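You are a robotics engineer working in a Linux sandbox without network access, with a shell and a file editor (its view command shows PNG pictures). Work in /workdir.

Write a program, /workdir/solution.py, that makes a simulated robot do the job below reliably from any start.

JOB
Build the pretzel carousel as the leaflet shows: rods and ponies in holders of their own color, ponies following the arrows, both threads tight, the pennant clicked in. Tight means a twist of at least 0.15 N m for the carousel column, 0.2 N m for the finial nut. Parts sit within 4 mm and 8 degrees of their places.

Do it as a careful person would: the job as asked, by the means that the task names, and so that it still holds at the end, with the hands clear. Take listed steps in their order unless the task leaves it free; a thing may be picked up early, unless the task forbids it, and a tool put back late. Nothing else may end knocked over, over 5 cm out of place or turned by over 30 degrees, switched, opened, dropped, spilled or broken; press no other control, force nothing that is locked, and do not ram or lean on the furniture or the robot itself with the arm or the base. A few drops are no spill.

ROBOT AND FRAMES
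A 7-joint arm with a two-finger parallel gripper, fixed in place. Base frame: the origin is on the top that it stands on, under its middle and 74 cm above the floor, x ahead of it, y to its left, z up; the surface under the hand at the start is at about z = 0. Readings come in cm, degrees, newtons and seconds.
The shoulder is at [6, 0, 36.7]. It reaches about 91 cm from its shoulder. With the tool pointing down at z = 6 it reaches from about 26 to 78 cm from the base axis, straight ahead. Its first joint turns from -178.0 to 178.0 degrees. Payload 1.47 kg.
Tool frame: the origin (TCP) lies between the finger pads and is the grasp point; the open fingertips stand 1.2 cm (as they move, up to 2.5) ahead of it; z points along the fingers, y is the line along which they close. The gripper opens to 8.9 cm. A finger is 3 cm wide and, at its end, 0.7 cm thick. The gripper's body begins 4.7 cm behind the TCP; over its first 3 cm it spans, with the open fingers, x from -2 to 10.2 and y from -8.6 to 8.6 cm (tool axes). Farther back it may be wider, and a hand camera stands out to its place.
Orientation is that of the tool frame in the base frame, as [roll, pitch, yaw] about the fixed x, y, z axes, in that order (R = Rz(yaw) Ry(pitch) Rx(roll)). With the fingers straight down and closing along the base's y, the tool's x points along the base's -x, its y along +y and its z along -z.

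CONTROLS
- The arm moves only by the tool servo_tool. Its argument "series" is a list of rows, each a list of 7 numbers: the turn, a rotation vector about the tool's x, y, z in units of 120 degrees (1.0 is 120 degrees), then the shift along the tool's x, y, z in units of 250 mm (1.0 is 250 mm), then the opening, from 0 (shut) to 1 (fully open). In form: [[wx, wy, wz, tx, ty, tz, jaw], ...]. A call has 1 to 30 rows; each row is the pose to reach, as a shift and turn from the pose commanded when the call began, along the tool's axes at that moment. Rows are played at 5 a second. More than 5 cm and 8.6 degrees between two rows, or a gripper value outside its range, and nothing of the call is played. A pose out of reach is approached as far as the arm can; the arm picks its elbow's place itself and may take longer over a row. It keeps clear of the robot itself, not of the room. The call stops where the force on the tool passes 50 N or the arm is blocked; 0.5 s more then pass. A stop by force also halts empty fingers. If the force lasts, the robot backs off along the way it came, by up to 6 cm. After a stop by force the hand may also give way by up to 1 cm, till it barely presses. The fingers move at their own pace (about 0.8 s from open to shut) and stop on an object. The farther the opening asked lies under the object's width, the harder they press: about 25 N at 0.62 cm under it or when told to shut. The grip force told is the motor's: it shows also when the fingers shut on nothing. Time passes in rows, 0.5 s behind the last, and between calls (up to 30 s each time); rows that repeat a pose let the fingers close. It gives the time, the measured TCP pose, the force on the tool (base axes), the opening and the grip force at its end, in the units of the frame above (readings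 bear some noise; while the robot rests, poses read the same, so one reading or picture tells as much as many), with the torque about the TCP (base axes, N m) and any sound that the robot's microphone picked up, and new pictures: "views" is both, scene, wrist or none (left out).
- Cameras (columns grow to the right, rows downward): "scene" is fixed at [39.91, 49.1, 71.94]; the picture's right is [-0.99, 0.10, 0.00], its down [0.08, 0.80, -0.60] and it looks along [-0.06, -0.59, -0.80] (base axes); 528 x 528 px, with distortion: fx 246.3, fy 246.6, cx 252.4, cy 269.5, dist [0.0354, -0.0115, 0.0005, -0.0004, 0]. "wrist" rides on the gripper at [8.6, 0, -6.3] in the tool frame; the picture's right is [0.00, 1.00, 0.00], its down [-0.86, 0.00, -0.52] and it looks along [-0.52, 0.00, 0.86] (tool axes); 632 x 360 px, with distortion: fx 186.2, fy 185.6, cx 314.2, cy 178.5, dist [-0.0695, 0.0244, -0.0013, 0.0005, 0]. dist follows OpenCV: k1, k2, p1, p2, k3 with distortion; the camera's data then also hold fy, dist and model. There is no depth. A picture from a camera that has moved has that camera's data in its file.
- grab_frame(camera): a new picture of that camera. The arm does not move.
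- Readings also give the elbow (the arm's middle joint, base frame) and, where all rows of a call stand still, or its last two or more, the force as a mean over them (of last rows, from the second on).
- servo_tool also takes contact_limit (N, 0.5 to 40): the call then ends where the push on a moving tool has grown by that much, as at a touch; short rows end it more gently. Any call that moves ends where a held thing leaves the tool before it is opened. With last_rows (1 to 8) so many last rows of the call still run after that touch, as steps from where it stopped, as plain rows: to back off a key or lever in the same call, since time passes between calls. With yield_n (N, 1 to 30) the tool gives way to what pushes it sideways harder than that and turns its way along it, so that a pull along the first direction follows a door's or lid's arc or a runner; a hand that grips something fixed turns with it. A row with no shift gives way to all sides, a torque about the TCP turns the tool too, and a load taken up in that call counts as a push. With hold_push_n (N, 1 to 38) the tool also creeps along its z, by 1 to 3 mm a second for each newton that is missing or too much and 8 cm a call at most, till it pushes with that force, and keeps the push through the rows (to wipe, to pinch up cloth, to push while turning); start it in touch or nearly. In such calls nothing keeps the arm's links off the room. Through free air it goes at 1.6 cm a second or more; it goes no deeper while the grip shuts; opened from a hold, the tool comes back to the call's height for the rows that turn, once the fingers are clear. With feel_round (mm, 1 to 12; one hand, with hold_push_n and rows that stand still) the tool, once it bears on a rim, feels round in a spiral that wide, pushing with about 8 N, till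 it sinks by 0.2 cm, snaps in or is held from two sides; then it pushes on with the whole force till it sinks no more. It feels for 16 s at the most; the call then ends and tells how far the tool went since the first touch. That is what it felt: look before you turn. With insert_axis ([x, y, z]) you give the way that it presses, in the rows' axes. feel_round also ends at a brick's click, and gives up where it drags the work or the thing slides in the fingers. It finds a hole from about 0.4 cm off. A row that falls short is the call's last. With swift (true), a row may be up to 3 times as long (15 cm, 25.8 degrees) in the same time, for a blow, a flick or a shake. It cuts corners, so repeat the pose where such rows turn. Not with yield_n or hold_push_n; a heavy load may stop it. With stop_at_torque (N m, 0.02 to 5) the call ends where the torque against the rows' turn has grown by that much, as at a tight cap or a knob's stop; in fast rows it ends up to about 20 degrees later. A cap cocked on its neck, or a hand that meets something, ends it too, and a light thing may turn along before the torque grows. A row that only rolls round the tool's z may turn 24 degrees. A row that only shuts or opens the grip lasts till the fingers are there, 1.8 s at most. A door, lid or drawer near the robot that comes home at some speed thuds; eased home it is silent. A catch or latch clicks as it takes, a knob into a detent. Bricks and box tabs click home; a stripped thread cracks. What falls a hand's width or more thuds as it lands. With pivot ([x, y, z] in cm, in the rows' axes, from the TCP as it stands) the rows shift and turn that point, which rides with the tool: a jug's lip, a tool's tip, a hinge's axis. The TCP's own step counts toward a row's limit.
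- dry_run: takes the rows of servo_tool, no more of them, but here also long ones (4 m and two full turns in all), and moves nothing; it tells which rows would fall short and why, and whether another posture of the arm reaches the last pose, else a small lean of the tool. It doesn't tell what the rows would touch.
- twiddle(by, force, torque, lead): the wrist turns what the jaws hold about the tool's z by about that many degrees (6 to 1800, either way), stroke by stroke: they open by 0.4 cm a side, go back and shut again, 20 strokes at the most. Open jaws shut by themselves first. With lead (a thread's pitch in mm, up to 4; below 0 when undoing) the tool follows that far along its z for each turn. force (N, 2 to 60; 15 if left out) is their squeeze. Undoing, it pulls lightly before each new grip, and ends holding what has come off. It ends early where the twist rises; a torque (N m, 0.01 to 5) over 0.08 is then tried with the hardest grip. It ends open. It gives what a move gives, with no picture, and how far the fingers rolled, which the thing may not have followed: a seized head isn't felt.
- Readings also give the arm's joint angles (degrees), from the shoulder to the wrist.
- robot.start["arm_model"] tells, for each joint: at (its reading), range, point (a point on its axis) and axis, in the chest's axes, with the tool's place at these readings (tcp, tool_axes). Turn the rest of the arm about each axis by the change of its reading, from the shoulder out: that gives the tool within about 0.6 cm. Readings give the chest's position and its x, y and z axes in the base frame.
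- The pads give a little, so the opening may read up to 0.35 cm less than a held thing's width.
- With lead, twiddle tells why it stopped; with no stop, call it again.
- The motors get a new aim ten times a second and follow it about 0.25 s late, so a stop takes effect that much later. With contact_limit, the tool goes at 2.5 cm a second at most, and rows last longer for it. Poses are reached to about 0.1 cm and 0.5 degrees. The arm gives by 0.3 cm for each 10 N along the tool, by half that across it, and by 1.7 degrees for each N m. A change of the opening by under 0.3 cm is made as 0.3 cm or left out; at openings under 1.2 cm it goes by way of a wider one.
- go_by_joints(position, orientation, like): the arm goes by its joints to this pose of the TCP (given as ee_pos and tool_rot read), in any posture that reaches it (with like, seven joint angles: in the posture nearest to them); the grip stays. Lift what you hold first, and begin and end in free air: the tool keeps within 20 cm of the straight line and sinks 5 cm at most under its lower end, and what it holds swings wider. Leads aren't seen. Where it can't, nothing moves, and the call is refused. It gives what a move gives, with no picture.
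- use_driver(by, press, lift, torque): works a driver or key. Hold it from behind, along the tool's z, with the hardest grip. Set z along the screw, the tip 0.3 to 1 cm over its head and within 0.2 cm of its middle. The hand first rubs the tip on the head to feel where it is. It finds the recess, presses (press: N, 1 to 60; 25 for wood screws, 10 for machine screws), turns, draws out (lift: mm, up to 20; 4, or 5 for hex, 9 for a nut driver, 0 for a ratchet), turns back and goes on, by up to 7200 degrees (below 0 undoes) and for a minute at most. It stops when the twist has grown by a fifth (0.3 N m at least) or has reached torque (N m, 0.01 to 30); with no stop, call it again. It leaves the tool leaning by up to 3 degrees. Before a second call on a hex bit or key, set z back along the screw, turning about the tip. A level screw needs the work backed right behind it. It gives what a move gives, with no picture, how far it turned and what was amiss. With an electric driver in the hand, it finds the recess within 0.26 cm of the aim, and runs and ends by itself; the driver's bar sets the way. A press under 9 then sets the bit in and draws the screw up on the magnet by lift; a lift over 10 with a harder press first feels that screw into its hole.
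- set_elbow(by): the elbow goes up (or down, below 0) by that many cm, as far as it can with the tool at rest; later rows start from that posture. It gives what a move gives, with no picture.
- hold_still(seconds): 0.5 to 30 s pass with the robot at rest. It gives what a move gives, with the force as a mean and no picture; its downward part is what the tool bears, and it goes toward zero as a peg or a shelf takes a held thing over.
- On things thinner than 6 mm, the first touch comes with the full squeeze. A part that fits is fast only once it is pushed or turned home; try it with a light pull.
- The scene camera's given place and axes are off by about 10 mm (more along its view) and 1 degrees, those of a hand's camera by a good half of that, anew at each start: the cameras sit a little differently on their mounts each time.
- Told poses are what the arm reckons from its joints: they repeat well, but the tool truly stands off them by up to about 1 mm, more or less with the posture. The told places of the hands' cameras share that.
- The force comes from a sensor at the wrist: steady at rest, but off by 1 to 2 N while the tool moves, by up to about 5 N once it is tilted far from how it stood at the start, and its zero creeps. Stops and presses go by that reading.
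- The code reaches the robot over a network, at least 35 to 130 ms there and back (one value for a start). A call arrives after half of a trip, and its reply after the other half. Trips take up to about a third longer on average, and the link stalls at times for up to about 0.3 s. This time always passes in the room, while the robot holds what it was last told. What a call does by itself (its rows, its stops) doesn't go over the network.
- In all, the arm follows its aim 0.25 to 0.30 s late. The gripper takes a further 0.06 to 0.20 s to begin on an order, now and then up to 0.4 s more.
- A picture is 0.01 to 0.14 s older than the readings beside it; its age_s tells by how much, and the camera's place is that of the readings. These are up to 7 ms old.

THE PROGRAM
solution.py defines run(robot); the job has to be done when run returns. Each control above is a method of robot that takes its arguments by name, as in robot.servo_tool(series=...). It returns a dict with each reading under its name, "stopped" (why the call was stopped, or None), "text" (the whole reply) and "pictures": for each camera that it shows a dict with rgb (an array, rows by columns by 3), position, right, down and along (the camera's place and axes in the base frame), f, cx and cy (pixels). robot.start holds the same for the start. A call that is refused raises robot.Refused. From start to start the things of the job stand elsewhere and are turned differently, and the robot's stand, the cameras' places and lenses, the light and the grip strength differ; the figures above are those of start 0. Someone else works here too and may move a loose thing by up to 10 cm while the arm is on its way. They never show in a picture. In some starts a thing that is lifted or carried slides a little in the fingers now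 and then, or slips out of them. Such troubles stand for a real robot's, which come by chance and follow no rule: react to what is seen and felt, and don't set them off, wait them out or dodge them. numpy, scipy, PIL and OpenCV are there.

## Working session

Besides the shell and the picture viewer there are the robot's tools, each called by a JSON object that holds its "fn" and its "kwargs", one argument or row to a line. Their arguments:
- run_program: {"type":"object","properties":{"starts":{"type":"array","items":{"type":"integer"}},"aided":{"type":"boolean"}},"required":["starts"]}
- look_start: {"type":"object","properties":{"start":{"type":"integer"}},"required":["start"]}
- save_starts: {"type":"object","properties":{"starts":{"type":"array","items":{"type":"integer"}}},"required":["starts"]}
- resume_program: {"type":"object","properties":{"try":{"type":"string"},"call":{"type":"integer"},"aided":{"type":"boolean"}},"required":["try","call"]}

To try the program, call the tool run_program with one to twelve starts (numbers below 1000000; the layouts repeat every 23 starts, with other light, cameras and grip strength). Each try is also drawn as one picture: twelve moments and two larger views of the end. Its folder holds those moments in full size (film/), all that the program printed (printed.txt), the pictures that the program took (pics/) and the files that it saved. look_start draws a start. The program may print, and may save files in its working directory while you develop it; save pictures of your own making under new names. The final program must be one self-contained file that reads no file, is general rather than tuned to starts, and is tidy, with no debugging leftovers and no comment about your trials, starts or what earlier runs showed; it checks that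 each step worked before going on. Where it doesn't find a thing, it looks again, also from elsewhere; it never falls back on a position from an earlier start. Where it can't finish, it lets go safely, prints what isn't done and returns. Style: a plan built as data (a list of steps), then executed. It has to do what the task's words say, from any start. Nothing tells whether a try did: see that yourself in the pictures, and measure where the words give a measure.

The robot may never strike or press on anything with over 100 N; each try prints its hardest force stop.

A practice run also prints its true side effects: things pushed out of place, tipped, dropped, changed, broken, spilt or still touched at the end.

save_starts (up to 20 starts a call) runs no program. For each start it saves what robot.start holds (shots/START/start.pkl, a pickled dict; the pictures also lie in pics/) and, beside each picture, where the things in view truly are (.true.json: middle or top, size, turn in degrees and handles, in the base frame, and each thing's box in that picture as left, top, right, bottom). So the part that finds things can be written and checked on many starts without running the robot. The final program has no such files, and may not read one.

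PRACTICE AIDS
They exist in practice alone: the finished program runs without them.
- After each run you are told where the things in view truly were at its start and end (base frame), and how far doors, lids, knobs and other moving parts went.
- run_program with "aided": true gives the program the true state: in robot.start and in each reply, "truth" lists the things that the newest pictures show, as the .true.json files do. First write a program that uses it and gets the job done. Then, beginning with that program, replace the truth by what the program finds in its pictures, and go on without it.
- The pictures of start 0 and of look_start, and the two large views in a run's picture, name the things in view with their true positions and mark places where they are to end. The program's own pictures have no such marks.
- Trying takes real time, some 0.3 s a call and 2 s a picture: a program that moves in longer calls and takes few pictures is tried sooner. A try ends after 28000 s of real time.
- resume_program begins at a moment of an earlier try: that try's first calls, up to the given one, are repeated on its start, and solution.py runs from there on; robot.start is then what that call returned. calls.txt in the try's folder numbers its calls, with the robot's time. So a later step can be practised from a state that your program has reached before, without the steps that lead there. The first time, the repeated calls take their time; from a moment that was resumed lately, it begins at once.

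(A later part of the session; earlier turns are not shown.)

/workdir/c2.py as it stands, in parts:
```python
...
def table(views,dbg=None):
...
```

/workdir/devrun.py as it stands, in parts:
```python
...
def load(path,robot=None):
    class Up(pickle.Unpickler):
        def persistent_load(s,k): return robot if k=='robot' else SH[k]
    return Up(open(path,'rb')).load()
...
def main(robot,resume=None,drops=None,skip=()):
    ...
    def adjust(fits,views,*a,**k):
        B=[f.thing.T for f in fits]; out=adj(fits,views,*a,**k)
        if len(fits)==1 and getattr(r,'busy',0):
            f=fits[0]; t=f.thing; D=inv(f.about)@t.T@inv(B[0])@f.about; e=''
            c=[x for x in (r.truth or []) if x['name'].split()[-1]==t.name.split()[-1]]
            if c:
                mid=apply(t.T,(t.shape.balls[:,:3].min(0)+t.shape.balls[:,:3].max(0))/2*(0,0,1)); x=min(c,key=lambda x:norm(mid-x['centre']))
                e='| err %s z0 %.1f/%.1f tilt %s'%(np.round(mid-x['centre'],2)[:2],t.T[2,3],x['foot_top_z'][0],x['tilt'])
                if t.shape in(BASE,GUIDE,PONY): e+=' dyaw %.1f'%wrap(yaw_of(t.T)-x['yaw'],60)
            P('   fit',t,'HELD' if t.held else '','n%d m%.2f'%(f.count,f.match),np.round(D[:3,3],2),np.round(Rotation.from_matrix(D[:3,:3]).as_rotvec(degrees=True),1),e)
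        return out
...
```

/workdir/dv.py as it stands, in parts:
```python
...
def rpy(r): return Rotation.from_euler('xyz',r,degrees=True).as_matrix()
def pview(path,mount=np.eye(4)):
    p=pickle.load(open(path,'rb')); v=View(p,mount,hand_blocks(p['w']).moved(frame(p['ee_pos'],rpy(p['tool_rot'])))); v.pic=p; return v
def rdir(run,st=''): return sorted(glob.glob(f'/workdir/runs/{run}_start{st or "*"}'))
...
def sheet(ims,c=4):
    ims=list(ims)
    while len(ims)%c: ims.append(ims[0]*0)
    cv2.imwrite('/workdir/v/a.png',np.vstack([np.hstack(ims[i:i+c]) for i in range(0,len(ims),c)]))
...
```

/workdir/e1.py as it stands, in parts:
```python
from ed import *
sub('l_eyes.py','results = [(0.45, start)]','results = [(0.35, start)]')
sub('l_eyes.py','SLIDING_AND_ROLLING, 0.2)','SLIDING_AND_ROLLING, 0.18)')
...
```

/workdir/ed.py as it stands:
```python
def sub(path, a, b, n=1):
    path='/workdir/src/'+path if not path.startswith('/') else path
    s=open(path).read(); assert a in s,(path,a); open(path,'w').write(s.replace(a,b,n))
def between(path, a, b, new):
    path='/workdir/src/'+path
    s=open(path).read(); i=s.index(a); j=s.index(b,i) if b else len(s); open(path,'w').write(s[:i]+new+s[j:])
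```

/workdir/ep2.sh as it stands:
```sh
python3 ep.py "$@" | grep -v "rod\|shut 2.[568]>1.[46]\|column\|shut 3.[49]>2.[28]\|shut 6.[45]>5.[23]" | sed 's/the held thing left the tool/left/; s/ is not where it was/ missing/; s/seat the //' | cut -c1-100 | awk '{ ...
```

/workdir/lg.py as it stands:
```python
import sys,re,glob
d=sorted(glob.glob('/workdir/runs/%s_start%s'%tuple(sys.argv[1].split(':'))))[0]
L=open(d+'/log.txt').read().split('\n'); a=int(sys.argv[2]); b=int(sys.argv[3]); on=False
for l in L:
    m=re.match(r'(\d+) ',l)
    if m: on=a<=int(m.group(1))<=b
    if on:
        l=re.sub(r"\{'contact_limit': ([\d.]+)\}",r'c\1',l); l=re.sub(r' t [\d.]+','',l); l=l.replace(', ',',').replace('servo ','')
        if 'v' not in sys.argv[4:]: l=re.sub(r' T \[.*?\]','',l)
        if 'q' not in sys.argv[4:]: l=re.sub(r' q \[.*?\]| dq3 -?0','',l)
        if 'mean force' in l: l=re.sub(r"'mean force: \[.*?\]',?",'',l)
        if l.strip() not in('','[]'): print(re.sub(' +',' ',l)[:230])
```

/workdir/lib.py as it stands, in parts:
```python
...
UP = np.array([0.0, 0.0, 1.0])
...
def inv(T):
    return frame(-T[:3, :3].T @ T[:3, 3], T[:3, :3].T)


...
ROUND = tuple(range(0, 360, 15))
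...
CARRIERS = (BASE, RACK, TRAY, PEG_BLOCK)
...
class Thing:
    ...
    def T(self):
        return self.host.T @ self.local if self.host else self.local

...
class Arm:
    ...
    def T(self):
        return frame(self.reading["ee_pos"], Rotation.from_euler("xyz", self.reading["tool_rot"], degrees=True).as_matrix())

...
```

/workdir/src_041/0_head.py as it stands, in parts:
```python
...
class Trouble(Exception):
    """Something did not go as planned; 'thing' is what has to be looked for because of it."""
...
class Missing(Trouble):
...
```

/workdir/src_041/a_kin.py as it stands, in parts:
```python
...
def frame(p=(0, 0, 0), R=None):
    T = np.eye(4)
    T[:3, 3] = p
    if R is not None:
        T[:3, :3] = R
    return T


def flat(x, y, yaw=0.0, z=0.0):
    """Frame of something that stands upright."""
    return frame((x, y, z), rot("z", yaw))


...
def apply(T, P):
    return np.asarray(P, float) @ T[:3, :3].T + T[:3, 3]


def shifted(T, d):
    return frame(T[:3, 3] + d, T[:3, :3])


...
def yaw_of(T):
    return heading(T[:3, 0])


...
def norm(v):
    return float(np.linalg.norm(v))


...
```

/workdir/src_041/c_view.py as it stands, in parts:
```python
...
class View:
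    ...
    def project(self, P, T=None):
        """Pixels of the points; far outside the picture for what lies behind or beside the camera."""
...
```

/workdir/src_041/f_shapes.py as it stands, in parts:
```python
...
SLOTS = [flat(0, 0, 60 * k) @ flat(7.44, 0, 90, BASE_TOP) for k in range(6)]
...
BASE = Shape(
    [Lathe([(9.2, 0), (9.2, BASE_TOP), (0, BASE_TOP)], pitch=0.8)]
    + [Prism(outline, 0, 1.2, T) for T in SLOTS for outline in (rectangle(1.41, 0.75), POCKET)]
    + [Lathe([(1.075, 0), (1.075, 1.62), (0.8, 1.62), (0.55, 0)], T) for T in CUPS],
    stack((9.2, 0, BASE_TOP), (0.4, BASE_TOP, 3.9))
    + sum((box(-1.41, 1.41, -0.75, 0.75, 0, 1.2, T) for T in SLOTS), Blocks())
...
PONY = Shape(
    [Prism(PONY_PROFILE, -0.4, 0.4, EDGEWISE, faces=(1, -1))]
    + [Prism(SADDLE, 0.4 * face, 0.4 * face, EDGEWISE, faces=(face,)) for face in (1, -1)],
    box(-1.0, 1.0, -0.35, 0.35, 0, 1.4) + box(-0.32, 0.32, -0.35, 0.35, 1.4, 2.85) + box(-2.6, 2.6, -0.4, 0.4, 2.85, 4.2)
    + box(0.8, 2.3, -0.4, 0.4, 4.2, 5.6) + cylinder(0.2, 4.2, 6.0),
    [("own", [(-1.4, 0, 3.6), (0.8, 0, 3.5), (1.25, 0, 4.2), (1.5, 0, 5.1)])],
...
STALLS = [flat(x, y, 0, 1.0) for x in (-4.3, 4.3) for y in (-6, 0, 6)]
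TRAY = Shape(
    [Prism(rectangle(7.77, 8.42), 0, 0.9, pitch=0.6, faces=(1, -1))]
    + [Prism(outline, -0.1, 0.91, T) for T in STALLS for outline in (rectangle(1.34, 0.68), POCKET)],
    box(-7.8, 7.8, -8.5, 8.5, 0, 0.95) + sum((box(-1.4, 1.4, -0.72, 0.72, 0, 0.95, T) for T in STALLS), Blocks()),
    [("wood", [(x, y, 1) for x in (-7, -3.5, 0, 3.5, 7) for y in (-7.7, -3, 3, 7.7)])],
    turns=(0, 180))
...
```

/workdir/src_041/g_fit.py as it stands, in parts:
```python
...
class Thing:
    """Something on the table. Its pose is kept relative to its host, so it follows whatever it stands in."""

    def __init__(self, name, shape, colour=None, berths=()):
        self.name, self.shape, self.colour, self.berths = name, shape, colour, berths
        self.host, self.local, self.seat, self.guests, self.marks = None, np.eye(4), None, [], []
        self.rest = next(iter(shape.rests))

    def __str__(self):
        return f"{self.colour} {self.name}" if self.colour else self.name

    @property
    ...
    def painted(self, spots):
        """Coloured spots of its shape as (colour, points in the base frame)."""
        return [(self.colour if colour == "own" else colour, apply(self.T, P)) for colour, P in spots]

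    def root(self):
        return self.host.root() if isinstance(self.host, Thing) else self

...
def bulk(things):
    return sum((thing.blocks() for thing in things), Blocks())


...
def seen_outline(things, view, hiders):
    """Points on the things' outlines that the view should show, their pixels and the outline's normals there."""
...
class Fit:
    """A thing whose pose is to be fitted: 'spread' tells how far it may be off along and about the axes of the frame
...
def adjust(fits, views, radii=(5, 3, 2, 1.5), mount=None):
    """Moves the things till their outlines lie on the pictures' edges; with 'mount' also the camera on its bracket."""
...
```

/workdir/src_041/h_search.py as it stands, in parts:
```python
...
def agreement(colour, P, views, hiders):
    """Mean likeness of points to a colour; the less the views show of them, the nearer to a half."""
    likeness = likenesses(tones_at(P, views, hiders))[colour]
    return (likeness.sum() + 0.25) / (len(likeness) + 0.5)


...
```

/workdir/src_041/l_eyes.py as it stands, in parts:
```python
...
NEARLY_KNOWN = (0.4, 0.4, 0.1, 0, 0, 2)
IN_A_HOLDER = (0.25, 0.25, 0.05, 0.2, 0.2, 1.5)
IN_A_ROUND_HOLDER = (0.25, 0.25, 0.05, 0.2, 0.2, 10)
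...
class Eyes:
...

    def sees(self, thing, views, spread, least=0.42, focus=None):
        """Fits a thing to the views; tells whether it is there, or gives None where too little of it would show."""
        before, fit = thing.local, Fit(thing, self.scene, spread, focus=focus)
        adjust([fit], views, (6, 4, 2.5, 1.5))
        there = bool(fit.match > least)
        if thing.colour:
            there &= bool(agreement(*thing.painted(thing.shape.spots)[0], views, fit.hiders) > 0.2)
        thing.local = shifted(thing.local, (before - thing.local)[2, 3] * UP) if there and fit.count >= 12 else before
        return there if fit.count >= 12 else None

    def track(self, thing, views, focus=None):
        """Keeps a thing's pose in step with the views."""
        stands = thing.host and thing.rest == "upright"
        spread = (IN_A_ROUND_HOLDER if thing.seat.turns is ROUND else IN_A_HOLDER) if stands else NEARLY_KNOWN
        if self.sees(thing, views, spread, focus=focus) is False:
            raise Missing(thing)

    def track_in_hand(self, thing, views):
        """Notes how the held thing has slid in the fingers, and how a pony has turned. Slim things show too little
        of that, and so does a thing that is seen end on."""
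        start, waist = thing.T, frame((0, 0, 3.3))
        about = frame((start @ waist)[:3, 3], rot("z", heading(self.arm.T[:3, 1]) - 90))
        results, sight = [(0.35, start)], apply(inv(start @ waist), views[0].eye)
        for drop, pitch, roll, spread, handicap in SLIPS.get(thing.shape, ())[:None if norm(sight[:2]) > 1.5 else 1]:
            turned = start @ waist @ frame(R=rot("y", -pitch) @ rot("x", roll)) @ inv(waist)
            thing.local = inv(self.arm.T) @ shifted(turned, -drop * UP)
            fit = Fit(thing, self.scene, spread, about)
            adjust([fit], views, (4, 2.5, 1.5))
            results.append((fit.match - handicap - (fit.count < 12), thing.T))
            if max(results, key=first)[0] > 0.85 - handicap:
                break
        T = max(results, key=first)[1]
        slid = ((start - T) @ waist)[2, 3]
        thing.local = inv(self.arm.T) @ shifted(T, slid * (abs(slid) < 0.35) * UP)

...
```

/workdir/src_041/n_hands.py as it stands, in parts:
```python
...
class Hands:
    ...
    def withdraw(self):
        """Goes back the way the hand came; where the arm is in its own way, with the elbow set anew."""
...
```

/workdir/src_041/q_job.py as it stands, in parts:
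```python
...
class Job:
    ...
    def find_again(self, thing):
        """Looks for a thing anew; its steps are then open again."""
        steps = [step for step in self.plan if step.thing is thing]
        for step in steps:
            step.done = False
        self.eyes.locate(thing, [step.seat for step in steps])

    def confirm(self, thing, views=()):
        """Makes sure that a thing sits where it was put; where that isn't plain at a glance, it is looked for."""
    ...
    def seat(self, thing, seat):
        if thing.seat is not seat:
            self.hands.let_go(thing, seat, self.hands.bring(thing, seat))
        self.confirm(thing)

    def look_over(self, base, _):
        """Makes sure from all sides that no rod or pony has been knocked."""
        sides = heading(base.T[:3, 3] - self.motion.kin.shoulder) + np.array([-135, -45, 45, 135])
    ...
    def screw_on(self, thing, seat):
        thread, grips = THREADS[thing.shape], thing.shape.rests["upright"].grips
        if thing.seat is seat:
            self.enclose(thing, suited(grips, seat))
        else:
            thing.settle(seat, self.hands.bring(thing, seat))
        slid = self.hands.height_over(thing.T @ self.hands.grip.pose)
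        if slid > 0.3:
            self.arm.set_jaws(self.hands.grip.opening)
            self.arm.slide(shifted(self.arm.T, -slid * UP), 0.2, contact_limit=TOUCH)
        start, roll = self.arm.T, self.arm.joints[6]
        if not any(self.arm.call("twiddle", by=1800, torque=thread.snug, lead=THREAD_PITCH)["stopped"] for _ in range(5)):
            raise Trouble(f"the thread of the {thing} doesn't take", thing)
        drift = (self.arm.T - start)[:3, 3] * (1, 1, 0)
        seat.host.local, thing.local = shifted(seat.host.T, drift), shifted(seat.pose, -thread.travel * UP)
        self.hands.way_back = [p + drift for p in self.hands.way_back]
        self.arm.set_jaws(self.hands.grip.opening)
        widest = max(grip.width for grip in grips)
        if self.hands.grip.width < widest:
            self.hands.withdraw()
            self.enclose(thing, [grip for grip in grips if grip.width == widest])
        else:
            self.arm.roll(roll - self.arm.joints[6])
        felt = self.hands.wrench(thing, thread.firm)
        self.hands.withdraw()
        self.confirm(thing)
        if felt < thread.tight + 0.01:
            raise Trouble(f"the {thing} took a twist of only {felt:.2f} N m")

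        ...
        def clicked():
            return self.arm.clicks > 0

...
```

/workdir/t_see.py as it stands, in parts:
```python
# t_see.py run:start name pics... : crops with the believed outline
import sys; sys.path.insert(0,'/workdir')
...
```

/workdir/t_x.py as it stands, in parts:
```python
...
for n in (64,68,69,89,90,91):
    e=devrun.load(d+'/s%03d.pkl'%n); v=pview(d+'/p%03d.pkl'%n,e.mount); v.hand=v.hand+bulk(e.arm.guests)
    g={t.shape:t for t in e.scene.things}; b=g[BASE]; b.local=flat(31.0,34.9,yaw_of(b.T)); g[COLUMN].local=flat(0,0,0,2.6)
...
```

```bash
cd /workdir; cat > t_y.py <<'E'
import re,glob,numpy as np,collections
R=collections.defaultdict(list)
for d in sorted(glob.glob('/workdir/runs/03[2-9]_*')+glob.glob('/workdir/runs/04*')):
    try: L=open(d+'/log.txt').read().split('\n')
    except OSError: continue
    for l in L:
        m=re.match(r'\s+fit (.*?)  n(\d+) m([\d.]+) .*\| err \[(.*?)\]',l)
        if m and int(m[2])>=12: R[m[1].split()[-1]].append((int(m[2]),float(m[3]),np.hypot(*map(float,m[4].split())),d[-12:]))
for k,v in R.items():
    ok=np.array([x[:2] for x in v if x[2]<.7]); off=[x for x in v if x[2]>1]
    print(k,len(ok),'ok m pct',np.percentile(ok[:,1],[0,1,5,50]).round(2),'| low:',sorted((int(n),float(m)) for n,m in ok if m<.45)[:40])
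    print('    off',sorted(((m,n,round(float(e),1)) for n,m,e,_ in off),reverse=True)[:14])
E
python3 t_y.py
```

```text
base 1423 ok m pct [0.04 0.39 0.6  0.83] | low: [(15, 0.2), (15, 0.4), (23, 0.04), (26, 0.23), (26, 0.27), (26, 0.27), (26, 0.31), (28, 0.36), (93, 0.42), (97, 0.37), (127, 0.43), (164, 0.33), (187, 0.42), (203, 0.23), (267, 0.43), (271, 0.43), (298, 0.37), (298, 0.44), (1537, 0.43), (1542, 0.33), (1553, 0.4), (1575, 0.37), (1586, 0.36), (1590, 0.39)]
    off [(0.5, 1612, 1.1), (0.5, 1601, 1.1), (0.5, 1558, 1.3), (0.47, 1599, 1.2), (0.39, 1842, 1.7), (0.37, 1558, 1.3), (0.32, 1603, 1.4), (0.11, 303, 6.1), (0.11, 294, 2.9), (0.07, 309, 7.3)]
canopy 104 ok m pct [0.59 0.61 0.63 0.99] | low: []
    off [(0.08, 137, 6.4), (0.06, 136, 7.0)]
guide 544 ok m pct [0.7  0.73 0.8  0.88] | low: []
    off []
column 284 ok m pct [0.36 0.47 0.72 0.85] | low: [(481, 0.36), (628, 0.38)]
    off []
rod 708 ok m pct [0.45 0.54 0.6  0.8 ] | low: []
    off []
pony 1154 ok m pct [0.25 0.54 0.64 0.81] | low: [(45, 0.4), (52, 0.44), (61, 0.33), (62, 0.42), (64, 0.25), (69, 0.38), (88, 0.33)]
    off [(0.5, 16, 7.7), (0.45, 103, 1.3), (0.45, 67, 1.6), (0.42, 52, 1.3), (0.42, 12, 7.0), (0.39, 44, 1.6), (0.38, 16, 7.6), (0.36, 44, 1.0), (0.33, 58, 3.3), (0.33, 18, 1.3), (0.32, 19, 7.3), (0.31, 64, 1.5), (0.26, 58, 2.6), (0.25, 65, 1.7)]Traceback (most recent call last):
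  File "/workdir/t_y.py", line 11, in <module>
    print(k,len(ok),'ok m pct',np.percentile(ok[:,1],[0,1,5,50]).round(2),'| low:',sorted((int(n),float(m)) for n,m in ok if m<.45)[:40])
                                             ~~^^^^^
IndexError: too many indices for array: array is 1-dimensional, but 2 were indexed
```

```bash
cd /workdir; cat src/p_kit.py; grep -n "^CARRIERS\|^SLIM" src/*.py
```

```text
# ---------------------------------------------------------------- the kit and the plan

@dataclasses.dataclass
class Step:
    """Steps of one stage may be taken in any order; 'skill' is the method of Job that carries the step out."""
    stage: int
    skill: str
    thing: Thing
    seat: Seat = None
    done: bool = False
    tries: int = 0
    put_off: int = 0

    def __str__(self):
        return f"{self.skill.replace('_', ' ')} the {self.thing}"


class Kit:
    """The things of the job, each in its holder. 'ride' is 0 where the arrows run counter-clockwise, else 180."""

    def __init__(self):
        self.base, self.column, self.guide = Thing("base", BASE), Thing("column", COLUMN), Thing("rod guide", GUIDE)
        self.canopy, self.nut = Thing("canopy", CANOPY), Thing("finial nut", NUT)
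        self.rack, self.tray = Thing("rod rack", RACK), Thing("pony tray", TRAY)
        self.leaflet, self.peg_block = Thing("leaflet", LEAFLET), Thing("peg block", PEG_BLOCK)
        sockets = [Seat(self.rack, T, ROUND, 2.6, 1.8) for T in SOCKETS]
        stalls = [Seat(self.tray, T, (0, 180), 1.6, 0.95) for T in STALLS]
        perches = [Seat(self.rack, T @ flat(0, -2 * side) @ PONY.rests[name].pose, (0,), 1.0, 3.0, rest=name)
                   for T in PERCHES for name, side in FLANKS.items()]
        self.rods = [Thing("rod", ROD, "candy", sockets).settle(seat) for seat in sockets]
        self.ponies = [Thing("pony", PONY, "paint", stalls + perches).settle(seat) for seat in stalls]
        socket = Seat(self.rack, PENNANT_SOCKET, ROUND, 1.8, 1.0)
        self.pennant = Thing("pennant", PENNANT, None, [socket]).settle(socket)
        self.loose = [self.base, self.leaflet, self.canopy, self.rack, self.tray, self.guide, self.peg_block,
                      self.column, self.nut]
        self.ride = 0


def make_plan(kit, shoulder):
    """The leaflet's steps. Rods and ponies go to holders of their own colour, those at a handy distance first."""
    def on_column(height, lift, depth, turns=ROUND, spins=False):
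        return Seat(kit.base, flat(0, 0, 0, height), turns, lift, depth, spins)

    def matched(parts, holders):
        for part in sorted(parts, key=lambda part: awkwardness(part.T, shoulder)):
            yield part, holders.pop([colour for colour, _ in holders].index(part.colour))[1]

    colours = [colour for colour, _ in kit.base.marks]
    cups = [(colour, Seat(kit.base, T, ROUND, 9.3, 1.6, guide=kit.guide)) for colour, T in zip(colours[:6], CUPS)]
    slots = [(colour, Seat(kit.base, T, (kit.ride,), 2.0, 1.1)) for colour, T in zip(colours[6:], SLOTS)]
    return [Step(1, "make_room_round", kit.base),
            Step(2, "screw_on", kit.column, on_column(3.1, 1.8, 0.8, spins=True)),
            Step(3, "seat", kit.guide, on_column(10.4, 10.3, 1.2, GUIDE.turns)),
            *(Step(4, "seat", rod, seat) for rod, seat in matched(kit.rods, cups)),
            *(Step(5, "seat", pony, seat) for pony, seat in matched(kit.ponies, slots)),
            Step(6, "look_over", kit.base),
            Step(7, "seat", kit.canopy, on_column(13.0, 7.7, 1.2)),
            Step(8, "screw_on", kit.nut, on_column(19.65, 1.0, 0.8, spins=True)),
            Step(9, "click_in", kit.pennant, on_column(20.6, 1.8, 0.9))]


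src/f_shapes.py:243:SLIM = (ROD, COLUMN, PENNANT)
src/f_shapes.py:244:CARRIERS = (BASE, RACK, TRAY, PEG_BLOCK)
```

```bash
cd /workdir; python3 - <<'E'
from ed import *
sub('g_fit.py','''    """Something on the table. Its pose is kept relative to its host, so it follows whatever it stands in."""
''','''    """Something on the table. Its pose is kept relative to its host, so it follows whatever it stands in.
    It is 'fast' once it is screwed or clicked to its host."""
''')
sub('g_fit.py','''        self.rest = next(iter(shape.rests))
''','''        self.rest, self.fast = next(iter(shape.rests)), False
''')
between('l_eyes.py','    def sees(self','    def track_in_hand','''    def sees(self, thing, views, spread, least=0.42, focus=None):
        """Fits a thing to the views; tells whether it is there, or gives None where too little of it would show."""
        before, fit = thing.local, Fit(thing, self.scene, spread, focus=focus)
        adjust([fit], views, (6, 4, 2.5, 1.5))
        there, shows = bool(fit.match > least), fit.count >= (40 if thing.shape in CARRIERS else 12)
        if thing.colour:
            there &= bool(agreement(*thing.painted(thing.shape.spots)[0], views, fit.hiders) > 0.2)
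        thing.local = shifted(thing.local, (before - thing.local)[2, 3] * UP) if there and shows else before
        return there if shows else None

    def track(self, thing, views, focus=None):
        """Keeps a thing's pose in step with the views."""
        thing = thing.root() if thing.fast else thing
        stands = thing.host and thing.rest == "upright"
        spread = (IN_A_ROUND_HOLDER if thing.seat.turns is ROUND else IN_A_HOLDER) if stands else NEARLY_KNOWN
        if self.sees(thing, views, spread, 0.3 if thing.shape in CARRIERS else 0.42, focus) is False:
            raise Missing(thing)

''')
sub('q_job.py','''        steps = [step for step in self.plan if step.thing is thing]
''','''        thing = thing.root() if thing.fast else thing
        steps = [step for step in self.plan if step.thing is thing]
''')
sub('q_job.py','''        self.hands.way_back = [p + drift for p in self.hands.way_back]
''','''        self.hands.way_back, thing.fast = [p + drift for p in self.hands.way_back], True
''')
sub('q_job.py','''        self.hands.withdraw()
        self.confirm(thing)
        if felt <''','''        self.hands.withdraw()
        if felt <''')
sub('q_job.py','''        self.confirm(thing)
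        if not clicked():
            raise Trouble(f"the {thing} didn't click")
''','''        thing.fast = clicked()
        if not thing.fast:
            self.confirm(thing)
            raise Trouble(f"the {thing} didn't click")
''')
E
sh mk.sh; for s in 231 234 238; do echo == $s; grep -n "^## seat.*pony:" runs/041_start$s/log.txt | cut -c1-100; done; sh ep2.sh 041:234; sh ep2.sh 041:238;  sh ep2.sh 041:231
```

```text
== 231
1102:## seat the blue pony: the blue pony doesn't go in [745s]
1117:## seat the blue pony: the arm was stopped on its way: the held thing left the tool; the comman
1119:## seat the blue pony: the blue pony is not where it was [769s]
== 234
689:## seat the purple pony: the purple pony doesn't go in [566s]
== 238
841:## seat the purple pony: things don't stand as planned [769s]
942:## seat the purple pony: the purple pony doesn't go in [828s]
28 prepared
303 the purple pony doesn't go in
314   loc base n3 0.82 t0 true [35.2,-26.1,2.1] t0 e0.0
342 purple pony  DONE
368 purple pony  DONE
412 yellow pony  DONE
464 yellow pony  DONE
528 blue pony  DONE
577 blue pony  DONE
586 look over the base  DONE
594   shut 3.8>2.6 at [78.65,-41.17,7.5] [-180.0,-44.9,-4.0]
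609 canopy  DONE
617   shut 3.8>2.8 at [57.71,-11.4,2.66] [-180.0,-0.1,90.0]
639 screw on the finial nut  DONE
648   shut 2.1>0.6 at [17.82,-17.38,6.06] [-179.8,-8.0,-175.9]
700 click in the pennant  DONE
700 end real 1347s cpu 69s mem 220
27 prepared
263 blue pony  DONE
284 yellow pony  DONE
306 purple pony  DONE
314   shut 2.0>0.8 at [77.74,21.97,6.68] [179.8,-15.2,12.1]
351 blue pony  DONE
361   shut 1.9>0.8 at [76.64,27.91,6.67] [179.8,-15.0,11.8]
412 yellow pony  DONE
421   shut 1.9>0.8 at [75.5,33.67,6.67] [-179.9,-14.8,11.2]
428 things don't stand as planned
473 the purple pony doesn't go in
482   loc tray n3 0.69 t0
490   loc tray n6 0.70 t0
501   loc purple n3 0.84 t90 true [46.7,-7.8,0.4] t90 e0.1
588 purple pony  DONE
596 look over the base  DONE
604   shut 3.8>2.5 at [-2.94,30.99,7.51] [-180.0,15.1,101.3]
620 canopy  DONE
628   shut 3.8>2.8 at [22.12,37.7,2.7] [179.8,0.2,135.1]
655 screw on the finial nut  DONE
663   shut 2.2>0.6 at [59.68,7.66,5.69] [-179.9,7.0,1.8]
712 click in the pennant  DONE
712 end real 1424s cpu 67s mem 317
30 prepared
266 purple pony  DONE
293 purple pony  DONE
317 yellow pony  DONE
348 yellow pony  DONE
370 blue pony  DONE
424 the blue pony doesn't go in
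432   loc tray n3 0.65 t0
436 the arm was stopped on its way: left
437 the blue pony missing
445   loc blue n3 0.80 t90 true [20.5,-13.3,0.4] t90 e0.2
488 blue pony  DONE
496 look over the base  DONE
504   shut 3.8>2.5 at [83.97,20.82,7.63] [-180.0,-30.2,40.7]
520 canopy  DONE
525 the finial nut missing < p126 n71 m0.00
532   loc finial nut n3 0.91 t0
540   shut 3.8>2.8 at [57.07,29.93,2.71] [-179.9,0.1,89.4]
566 screw on the finial nut  DONE
575   shut 2.2>0.6 at [22.55,4.65,6.16] [179.8,23.1,40.4]
625 click in the pennant  DONE
625 end real 1284s cpu 68s mem 333
```

```bash
cd /workdir; python3 lg.py 041:234 262 282 | grep -v "HELD" | cut -c1-150; echo; python3 lg.py 041:238 421 445 | grep -v "HELD" | cut -c1-150; echo;  python3 lg.py 041:231 378 398 | grep -v "HELD" | cut -c1-150
```

```text
262 pic p064
 fit base n330 m0.85 [ 0.04 -0.1 -0.06] [ 0. -0. -1.2] | err [-0.02 -0.08] z0 -0.1/0.0 tilt 0 dyaw -1.0
263 c7.0 n5 d9.24 dq3 -2 [31.42,-19.51,10.7] [-176.8,-30.3,-62.6] F [0.0,-1.1,-0.3] w 5.28
264 pic p065
 fit base n189 m0.57 [-0.04 -0.04 -0.04] [ 0. -0. -0.1] | err [-0.06 -0.13] z0 -0.0/0.0 tilt 0 dyaw -1.1
265 c7.0 n2 d1.50 [31.43,-19.49,9.25] [-178.1,-30.6,-62.0] F [-0.2,-0.9,-0.2] w 5.28
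266 c3.0 n30 d2.81 [31.43,-19.48,8.23] [-178.1,-30.5,-62.0] F [0.0,-1.3,-0.1] w 5.28
 ['stopped in row 12: TOUCH']
267 c4.0 n21 d1.99 [31.45,-19.47,8.22] [-178.1,-30.5,-62.0] F [-0.2,-1.2,-0.2] w 5.28
 ['stopped in row 3: TOUCH']
268 pic p066
 fit base n116 m0.84 [-0.07 0.13 0.02] [0. 0. 1.] | err [-0.13 0. ] z0 0.0/0.0 tilt 0 dyaw -0.2
269 n2 d0.50 [31.42,-19.47,8.69] [-178.1,-30.5,-61.9] F [0.0,-1.2,-0.4] w 5.28
270 pic p067
 fit base n131 m0.83 [ 0.03 -0.02 0.04] [ 0. -0. -0.1] | err [-0.1 -0.01] z0 0.0/0.0 tilt 0 dyaw -0.3
271 c7.0 n2 d0.18 [31.22,-19.45,8.7] [-177.2,-30.0,-61.7] F [-0.1,-1.3,-0.2] w 5.28
272 c3.0 n26 d2.45 [31.32,-19.45,8.23] [-177.2,-30.0,-61.7] F [0.5,-1.4,-0.1] w 5.28
 ['stopped in row 8: TOUCH']
273 c4.0 n21 d1.99 [31.32,-19.45,8.23] [-177.2,-30.0,-61.7] F [0.5,-1.2,0.4] w 5.28
 ['stopped in row 4: TOUCH']
274 n2 d0.50 [31.25,-19.46,8.69] [-177.2,-30.0,-61.7] F [0.0,-1.2,-0.2] w 5.28
275 pic p068
 fit base n126 m0.67 [0.01 0.02 0.02] [-0. -0. -0.7] | err [-0.09 0.01] z0 0.0/0.0 tilt 0 dyaw -1.0
276 c7.0 n2 d0.09 [31.15,-19.39,8.7] [-176.6,-30.7,-62.7] F [-0.4,-1.5,-0.1] w 5.28
277 c3.0 n26 d2.45 [31.2,-19.46,8.32] [-176.5,-30.7,-62.7] F [0.1,-0.8,0.2] w 5.28
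 ['stopped in row 7: TOUCH']
278 c4.0 n22 d2.08 [31.27,-19.44,8.24] [-176.5,-30.7,-62.7] F [0.6,-1.3,0.5] w 5.28
 ['stopped in row 4: TOUCH']
279 n2 d0.50 [31.16,-19.5,8.68] [-176.6,-30.7,-62.7] F [0.2,-1.2,-0.3] w 5.28
280 pic p069
 fit base n134 m0.55 [-0. 0.01 0.02] [-0. -0. -0.1] | err [-0.09 0.02] z0 0.0/0.0 tilt 0 dyaw -1.1
281 c7.0 n2 d0.26 [31.35,-19.34,8.72] [-175.5,-29.8,-63.4] F [-0.1,-1.3,-0.5] w 5.28
282 c3.0 n26 d2.44 [31.39,-19.39,8.29] [-175.5,-29.9,-63.4] F [0.3,-2.0,0.1] w 5.28
 ['stopped in row 7: TOUCH']

421 n1 d0.00 [75.5,33.67,6.67] [-179.9,-14.8,11.2] F [0.2,0.4,0.1] w 0.81
422 n3 d1.60 [75.4,33.72,8.28] [-180.0,-14.8,11.2] F [0.1,0.4,-0.1] w 0.81
423 n2 d0.00 [75.41,33.72,8.29] [-179.9,-14.8,11.2] F [0.1,0.3,-0.1] w 0.81
424 n13 d13.20 [75.35,33.72,21.52] [-179.9,-14.9,11.2] F [0.1,0.5,-0.2] w 0.81
425 go_by dq 0 [69.36,20.16,21.47] [-179.9,-14.8,11.7] F [0.4,0.3,0.0] w 0.81
426 pic p099
 fit pony tray n227 m0.66 [-0.18 -0.07 0.09] [ 0. -0. -0.5] 
427 c7.0 n5 d11.32 dq3 -1 [69.19,20.21,10.2] [-180.0,-14.8,11.2] F [0.3,0.4,0.0] w 0.81
428 pic p100
 fit pony tray n201 m0.65 [-0.02 -0.01 0.08] [ 0. 0. -0.1] 
## seat the purple pony: things don't stand as planned [769s]
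429 n11 d11.32 dq3 1 [69.34,20.23,21.51] [-180.0,-14.8,11.2] F [0.1,0.2,-0.1] w 0.81
430 go_by dq 1 [65.68,23.97,22.64] [177.6,0.7,107.2] F [0.3,0.6,-0.2] w 0.81
431 go_by dq 2 [69.08,20.08,21.45] [-179.9,3.1,-168.8] F [0.2,0.2,-0.5] w 0.81
432 pic p101
 fit pony tray n219 m0.59 [-0.03 -0.01 0.05] [0. 0. 0.3] 
433 c7.0 n5 d11.30 dq3 -5 [69.1,20.01,10.18] [179.9,3.5,-168.5] F [0.1,0.6,-0.1] w 0.81
434 pic p102
 fit pony tray n178 m0.44 [ 0.4 0.07 -0.13] [ 0. 0. -0.3] 
435 c7.0 n2 d1.94 dq3 -1 [69.4,20.11,8.22] [179.4,3.2,-169.0] F [0.2,0.3,0.1] w 0.81
436 c3.0 n28 d2.60 [69.41,20.09,7.59] [179.5,3.2,-169.0] F [-0.2,0.3,0.7] w 0.81
 ['stopped in row 10: TOUCH']
437 c4.0 n21 d1.94 [69.4,20.09,7.58] [179.5,3.2,-169.0] F [-0.1,0.6,0.5] w 0.81
 ['stopped in row 4: TOUCH']
438 pic p103
 fit pony tray n143 m0.46 [ 0.04 0.03 -0.08] [ 0. -0. 0.1] 
439 n2 d0.50 [69.36,20.09,8.09] [179.4,3.2,-169.0] F [0.2,0.6,0.0] w 0.81
440 pic p104
 fit pony tray n152 m0.46 [-0.01 0.01 -0.08] [0. 0. 0.] 
441 c7.0 n2 d0.09 [69.48,20.17,8.1] [179.9,3.4,-168.5] F [0.3,0.3,-0.2] w 0.81
442 c3.0 n26 d2.44 [69.49,20.19,7.62] [179.9,3.4,-168.5] F [-0.4,0.1,0.2] w 0.81
 ['stopped in row 8: TOUCH']
443 c4.0 n21 d1.97 [69.48,20.19,7.61] [179.9,3.4,-168.5] F [-0.3,0.3,0.3] w 0.81
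 ['stopped in row 4: TOUCH']
444 n2 d0.50 [69.48,20.18,8.09] [179.9,3.4,-168.5] F [0.2,0.4,-0.4] w 0.81
445 pic p105
 fit pony tray n155 m0.46 [ 0.01 0.01 -0.08] [ 0. -0. -0.2] 

378 n1 d0.00 [18.96,-22.05,5.45] [179.9,15.1,-63.3] F [0.0,0.7,-0.1] w 5.27
379 n3 d1.60 [18.94,-21.99,7.03] [-180.0,15.1,-63.3] F [0.0,0.3,-0.2] w 5.27
380 n2 d0.00 [18.95,-22.0,7.02] [-180.0,15.1,-63.3] F [-0.2,0.2,-0.2] w 5.27
381 n13 d13.20 dq3 -1 [19.12,-22.09,20.25] [-180.0,15.1,-63.3] F [-0.1,0.5,-0.3] w 5.27
382 go_by dq 2 [32.16,-28.84,20.24] [-180.0,15.1,-62.9] F [0.0,0.4,-0.2] w 5.27
383 pic p089
 fit pony tray n208 m0.59 [ 0.01 -0.31 0.12] [ 0. 0. -0.4] 
384 c7.0 n5 d11.29 [32.27,-29.18,8.97] [-178.5,14.9,-63.0] F [0.0,0.2,0.2] w 5.27
385 pic p090
 fit pony tray n131 m0.53 [-0.12 0.21 -0.03] [0. 0. 0.1] 
386 c7.0 n2 d1.92 [32.1,-28.98,7.01] [-178.5,14.9,-63.0] F [-0.3,0.4,0.0] w 5.27
387 c3.0 n28 d2.60 [32.08,-28.98,6.31] [-178.5,14.9,-63.0] F [-0.3,0.3,0.2] w 5.27
 ['stopped in row 11: TOUCH']
388 c4.0 n20 d1.86 [32.07,-28.97,6.3] [-178.5,14.9,-63.0] F [-0.3,0.3,-0.2] w 5.27
 ['stopped in row 3: TOUCH']
389 pic p091
 fit pony tray n116 m0.62 [-0.02 -0.07 0.1 ] [-0. 0. 0.3] 
390 n2 d0.50 [32.05,-28.95,6.79] [-178.5,14.9,-63.0] F [-0.3,0.5,-0.2] w 5.27
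391 pic p092
 fit pony tray n117 m0.53 [-0.03 0.06 0.07] [-0. 0. 0.3] 
392 c7.0 n2 d0.06 [32.17,-28.92,6.77] [-178.0,14.8,-61.9] F [-0.1,0.5,-0.2] w 5.27
393 c3.0 n25 d2.34 [32.16,-28.95,6.35] [-178.0,14.8,-61.9] F [-0.9,0.0,0.5] w 5.27
 ['stopped in row 6: TOUCH']
394 c4.0 n20 d1.90 [32.16,-28.95,6.35] [-178.0,14.8,-61.9] F [-0.4,0.3,0.1] w 5.27
 ['stopped in row 4: TOUCH']
395 n2 d0.50 [32.16,-28.92,6.85] [-178.0,14.8,-61.9] F [-0.5,0.4,-0.3] w 5.27
396 pic p093
 fit pony tray n115 m0.62 [ 0.02 -0.04 0.08] [-0. 0. -0.4] 
397 c7.0 n2 d0.21 [31.99,-29.05,6.82] [-178.4,15.4,-62.5] F [-0.2,0.1,-0.2] w 5.27
398 c3.0 n25 d2.40 [31.97,-29.08,6.32] [-178.4,15.4,-62.5] F [-0.1,0.5,0.1] w 5.27
 ['stopped in row 8: TOUCH']
```

```bash
cd /workdir; cat > t_ins.py <<'E'
# t_ins.py run:start:pic... : crops round the held pony's peg, with believed outlines (state of the next picture)
import sys,re; sys.path.insert(0,'/workdir')
import devrun
from dv import *
ims=[]
for a in sys.argv[1:]:
    r,st,n=a.split(':'); d=rdir(r,st)[0]; n=int(n)
    e=devrun.load(d+'/s%03d.pkl'%n); e2=devrun.load(d+'/s%03d.pkl'%(n+1)); v=pview(d+'/p%03d.pkl'%n,e.mount); t=e.arm.guests[0]; t.local=e2.arm.guests[0].local
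    host=min((x for x in e2.scene.things if x.shape in(BASE,TRAY)),key=lambda x:norm((x.T-t.T)[:2,3]))
    v.hand=v.hand+bulk([t]); m=v.project(apply(t.T,(0,0,1.5))[None])[0]; h=48; size=400; k=size/2/h; M=np.array([[k,0,size/2-k*m[0]],[0,k,size/2-k*m[1]]])
    im=cv2.warpAffine(np.clip(255*(v.rgb/255.)**.7,0,255).astype(np.uint8)[:,:,::-1],M,(size,size),flags=cv2.INTER_CUBIC)
    for x,c in((t,(0,0,255)),(host,(0,255,0))):
        f=Fit(x,e2.scene,NEARLY_KNOWN); P,uv,_=seen_outline(f.members,v,f.hiders)
        for q in uv: cv2.circle(im,tuple(np.round((M@[*q,1])*16).astype(int)),20,c,-1,cv2.LINE_AA,4)
    cv2.putText(im,a,(3,14),0,.5,(0,255,255)); ims.append(im)
    x=[x for x in v.pic['truth'] if t.colour+' pony'==x['name'] and norm(x['centre']-e.arm.T[:3,3])<5]
    print(a,'believed',apply(t.T,(0,0,3)),'yaw %.1f'%yaw_of(t.T),'true',[(y['centre'],y['yaw'],y['tilt']) for y in x])
sheet(ims,3)
E
python3 t_ins.py 041:234:65 041:234:66 041:234:68 041:238:101 041:238:102 041:238:103 041:231:90 041:231:91 041:231:93; sed -n 120,175p src/f_shapes.py
```

```text
041:234:65 believed [ 31.58 -19.72   9.06] yaw -151.0 true [([31.6, -19.7, 9.0], -151.0, 0)]
041:234:66 believed [ 31.54 -19.72   6.58] yaw -151.0 true [([31.6, -19.7, 6.5], -151.0, 1)]
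041:234:68 believed [ 31.39 -19.66   7.05] yaw -150.3 true [([31.5, -19.7, 7.0], -151.0, 1)]
041:238:101 believed [69.49 20.23 18.8 ] yaw -168.8 true [([69.8, 20.3, 18.9], -169.0, 18)]
041:238:102 believed [69.54 20.13  7.53] yaw -168.5 true [([69.8, 20.3, 7.7], -168.0, 18)]
041:238:103 believed [69.81 20.28  4.93] yaw -169.0 true [([70.1, 20.4, 5.1], -169.0, 18)]
041:231:90 believed [ 32.22 -29.08   7.52] yaw -153.4 true [([32.3, -29.2, 7.5], -153.0, 0)]
041:231:91 believed [ 32.03 -28.86   4.85] yaw -153.4 true [([32.1, -29.0, 4.9], -153.0, 0)]
041:231:93 believed [ 32.13 -28.81   5.4 ] yaw -152.4 true [([32.2, -29.0, 5.4], -152.0, 0)]
    [("brass", np.r_[ring(2.2, 0.5, 6), ring(4.4, 0.5, 6), ring(4.9, 0.5, 12, 15)]), ("table", GUIDE_HOLES)],
    turns=range(0, 360, 60),
    rests={"upright": rest(pinches((0, 0, 0.7), 2.7, ROUND, (-45, -36, -25, 25, 36, 45), best=-10))})

ROD = Shape(
    [Lathe([(0, 0), (0.55, 0), (0.55, 3.0), (0.72, 3.3), (0.72, 11.7)], pitch=0.5),
     Lathe([polar(0.72, a)[:2] + (0, 11.68) for a in (-15, 10, 30, 50, 70, 90)], pitch=0.15)],
    stack((0.55, 0, 3.2), (0.72, 3.2, 11.85), (0.45, 11.85, 12.25)),
    [("own", on_axis(4.5, 6.5, 8.5, 10, 11.5))],
    turns=ROUND,
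    rests={"upright": rest(pinches((0, 0, 10.3), 1.4, ROUND, best=8)),
           "lying": rest([grip for along, height, cost in ((10.5, 0.15, 0), (10.5, 0.45, 1), (8.5, 0.15, 3), (6, 0.15, 5))
                          for grip in pinches((along, 0, height), 1.4, (0, 180), cost=cost)], on_its_side(0.72))},
    squeeze=0.38,
    body=[("own", on_axis(3.8, 5.5, 7, 8.5, 10, 11.9)), ("baked", on_axis(0.5, 1.5, 2.6))])

PONY_PROFILE = [
    (-2.32, 3.19), (-2.09, 3.73), (-1.86, 3.68), (-1.87, 2.93), (-2.19, 2.23), (-2.21, 1.53), (-1.88, 1.53), (-1.75, 2.22),
    (-1.15, 2.89), (-0.32, 2.89), (-0.32, 1.5), (-1, 1.39), (-1, 0), (1, 0), (1, 1.39), (0.32, 1.5), (0.32, 2.88),
    (1.09, 2.87), (1.41, 2.1), (1.3, 1.48), (1.59, 1.47), (1.84, 2.09), (1.63, 2.82), (2.12, 2.8), (2.41, 2.27),
    (2.61, 2.32), (2.45, 3.04), (1.74, 3.54), (1.81, 4.64), (2.31, 4.42), (2.63, 4.52), (2.64, 4.77), (1.94, 5.65),
    (1.85, 5.99), (1.54, 5.69), (0.98, 5.41), (0.36, 4.4), (-0.8, 4.3), (-1.29, 4.34), (-1.6, 4.17), (-2.15, 4.23),
    (-2.61, 3.74), (-2.68, 2.9)]
SADDLE = [(-0.82, 4.3), (-0.8, 3.42), (-0.24, 3.21), (0.31, 3.42), (0.35, 4.4)]


NOSE_TO_TAIL = (pinches((0, 0, 1.9), 5.3, (90, 270), LEANS + (-38, -22, 22, 38))
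                + pinches((0, 0, 1.4), 5.3, (90, 270), LEANS + (-38, -22, 22, 38), cost=0.8)
                + pinches((0, 0, 1.9), 5.3, (90, 270), (-45, -38, 12, 15, 18, 30, 38), cost=2.0, short=0.6)
                + pinches((0, 0, 1.9), 5.3, (90, 270), (12,), cost=3.0, short=1.2))


def lying_pony(side):
    """The rest on one of its flanks. From the table it is taken straight from above; the slanting grips with which
    it can be stood up reach past it, so they serve only on a perch."""
    pose = frame((0, 0, 0.4), rot("x", -90 * side))
    straight = rest(pinches((0, side * 3.45, 0.12), 5.3, (90, 270), (-5, 0, 5))
                    + pinches((0, side * -0.3, 0.12), 2.0, (90, 270), (0,), cost=1.0), pose).grips
    slanting = NOSE_TO_TAIL + pinches((0, 0, 1.9), 5.3, (90, 270), (-60, -52, 52, 60))
    return Rest(pose, [grip for grip in straight + slanting if (pose @ grip.pose)[2, 2] < -0.45])


PONY = Shape(
    [Prism(PONY_PROFILE, -0.4, 0.4, EDGEWISE, faces=(1, -1))]
    + [Prism(SADDLE, 0.4 * face, 0.4 * face, EDGEWISE, faces=(face,)) for face in (1, -1)],
    box(-1.0, 1.0, -0.35, 0.35, 0, 1.4) + box(-0.32, 0.32, -0.35, 0.35, 1.4, 2.85) + box(-2.6, 2.6, -0.4, 0.4, 2.85, 4.2)
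    + box(0.8, 2.3, -0.4, 0.4, 4.2, 5.6) + cylinder(0.2, 4.2, 6.0),
    [("own", [(-1.4, 0, 3.6), (0.8, 0, 3.5), (1.25, 0, 4.2), (1.5, 0, 5.1)])],
    rests={"upright": rest(NOSE_TO_TAIL + pinches((-0.2, 0, 2.9), 0.8, (0, 180), cost=1.5)),
           **{name: lying_pony(side) for name, side in FLANKS.items()}},
    squeeze=0.45,
    body=[("own", [(-2.35, 0, 3.7), (-1.4, 0, 3.6), (0.8, 0, 3.5), (1.25, 0, 4.2), (1.5, 0, 5.2), (2.3, 0, 4.75),
                   (-1.95, 0, 2.1), (1.6, 0, 2.1)]), ("brass", [(0, 0, 2.2), (-0.65, 0, 0.5), (0.65, 0, 0.5)])],
    rough=snatches([(2.65, 0, 4.7), (-2.65, 0, 3.4), (2.6, 0, 2.3)], (0, 0, 3.5), 5.3, rot("z", 90), ROUND)
    + snatches([(-0.8, 0, 3.6), (0.4, 0, 4.2), (0.4, 0, 3.0)], (0, 0, 3.6), 0.8, np.eye(3), ROUND)
    + edge_snatches(PONY_PROFILE))
```

View /workdir/v/a.png

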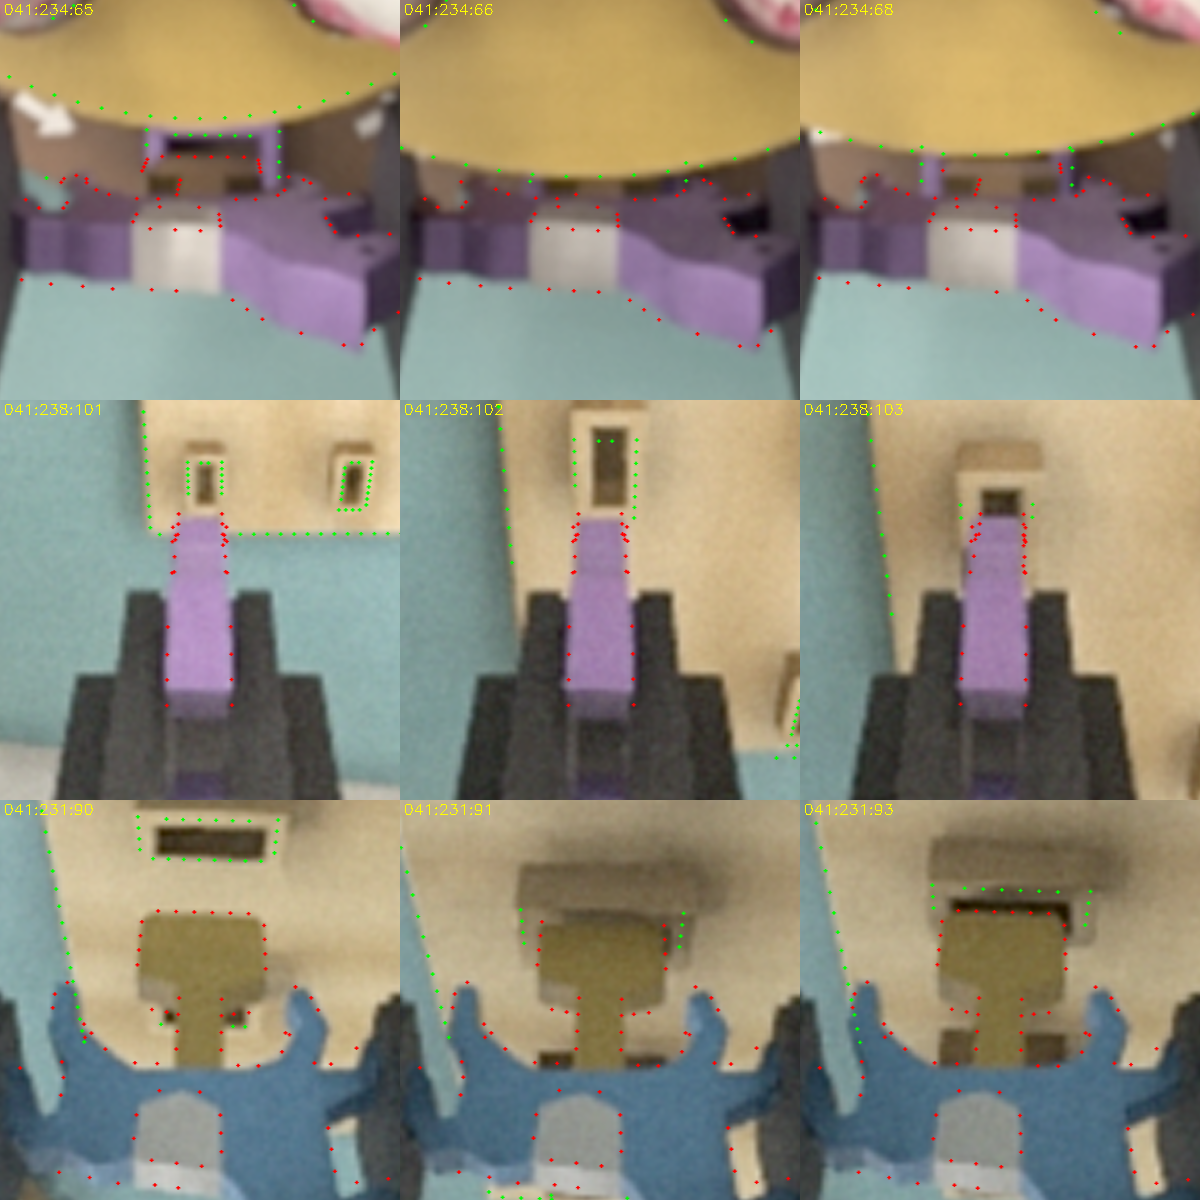

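```bash
cd /workdir; cat > t_poke.py <<'E'
import sys,re,os; sys.path.insert(0,'/workdir')
import devrun
from dv import *
def gather(runs):
    R=[]
    for d in sum((rdir(r) for r in runs),[]):
        L=open(d+'/log.txt').read().split('\n'); n=None
        for i,l in enumerate(L):
            if ' pic p' in l: n=int(l[-3:]); used=False
            if n is None or used or "'contact_limit': 3.0" not in l: continue
            used=True
            try: e=devrun.load(d+'/s%03d.pkl'%n)
            except Exception: continue
            t=next(iter(e.arm.guests),None)
            if not t or t.shape is not PONY or t.T[2,2]<.9: continue
            for x in e.scene.things: x.fast=False
            v=pview(d+'/p%03d.pkl'%n,e.mount); v.hand=v.hand+bulk([t])
            seats=[(h,T) for h in e.scene.things for T in (SLOTS if h.shape is BASE else STALLS if h.shape is TRAY else [])]
            h,S=min(seats,key=lambda s:norm((s[0].T@s[1]-t.T)[:2,3]))
            if norm((h.T@S-t.T)[:2,3])>1.5: continue
            e.track_in_hand(t,[v]); e.sees(h,[v],NEARLY_KNOWN,.3,(h.T@S)[:3,3])
            calls=[l]+[x for x in L[i+1:i+3] if "'contact_limit': 4.0" in x]
            P=[[eval(x) for x in re.findall(r'\[.*?\]',c.split(' t ',1)[1])[:2]] for c in calls]
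            Ds=[inv(h.T@S)@frame(p,rpy(r))@t.local for p,r in P]; D=Ds[0]
            x=[x for x in v.pic['truth'] if t.colour+' pony'==x['name'] and norm(x['centre']-e.arm.T[:3,3])<5]
            lean=np.degrees(np.arcsin((inv(h.T@S)@e.arm.T)[1,2]))
            R.append(dict(d=d[-12:],n=n,host=h.name,off=D[:3,3],z=Ds[-1][2,3],rot=Rotation.from_matrix((D@flat(0,0,-180*round(yaw_of(D)/180)))[:3,:3]).as_rotvec(degrees=True),w=e.arm.width,tilt=x[0]['tilt'] if x else -1,lean=lean,
                          toolx=(inv(h.T@S)@e.arm.T)[:3,:3],first=v.pic['ee_pos'][2]-P[0][0][2]>1.2,eye=apply(inv(h.T@S),v.eye)))
    return R
if __name__=='__main__':
    R=gather(sys.argv[2:]); pickle.dump(R,open(sys.argv[1],'wb')); print(len(R))
E
time python3 t_poke.py poke.pkl 041 033 038 039 040; grep -n "SLOT\|STALL" src/f_shapes.py | head
```

```text
391
83:SLOTS = [flat(0, 0, 60 * k) @ flat(7.44, 0, 90, BASE_TOP) for k in range(6)]
87:SLOT_RIM = [(x, y, 1.2) for x in (-0.9, 0, 0.9) for y in (-0.55, 0.55)]
92:    + [Prism(outline, 0, 1.2, T) for T in SLOTS for outline in (rectangle(1.41, 0.75), POCKET)]
95:    + sum((box(-1.41, 1.41, -0.75, 0.75, 0, 1.2, T) for T in SLOTS), Blocks())
98:     ("paint", np.concatenate([apply(T, SLOT_RIM[::5]) for T in SLOTS])),
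219:STALLS = [flat(x, y, 0, 1.0) for x in (-4.3, 4.3) for y in (-6, 0, 6)]
223:    + [Prism(outline, -0.1, 0.91, T) for T in STALLS for outline in (rectangle(1.34, 0.68), POCKET)],
224:    box(-7.8, 7.8, -8.5, 8.5, 0, 0.95) + sum((box(-1.4, 1.4, -0.72, 0.72, 0, 0.95, T) for T in STALLS), Blocks()),
real	2m9.840s
user	2m5.632s
sys	0m1.392s
```

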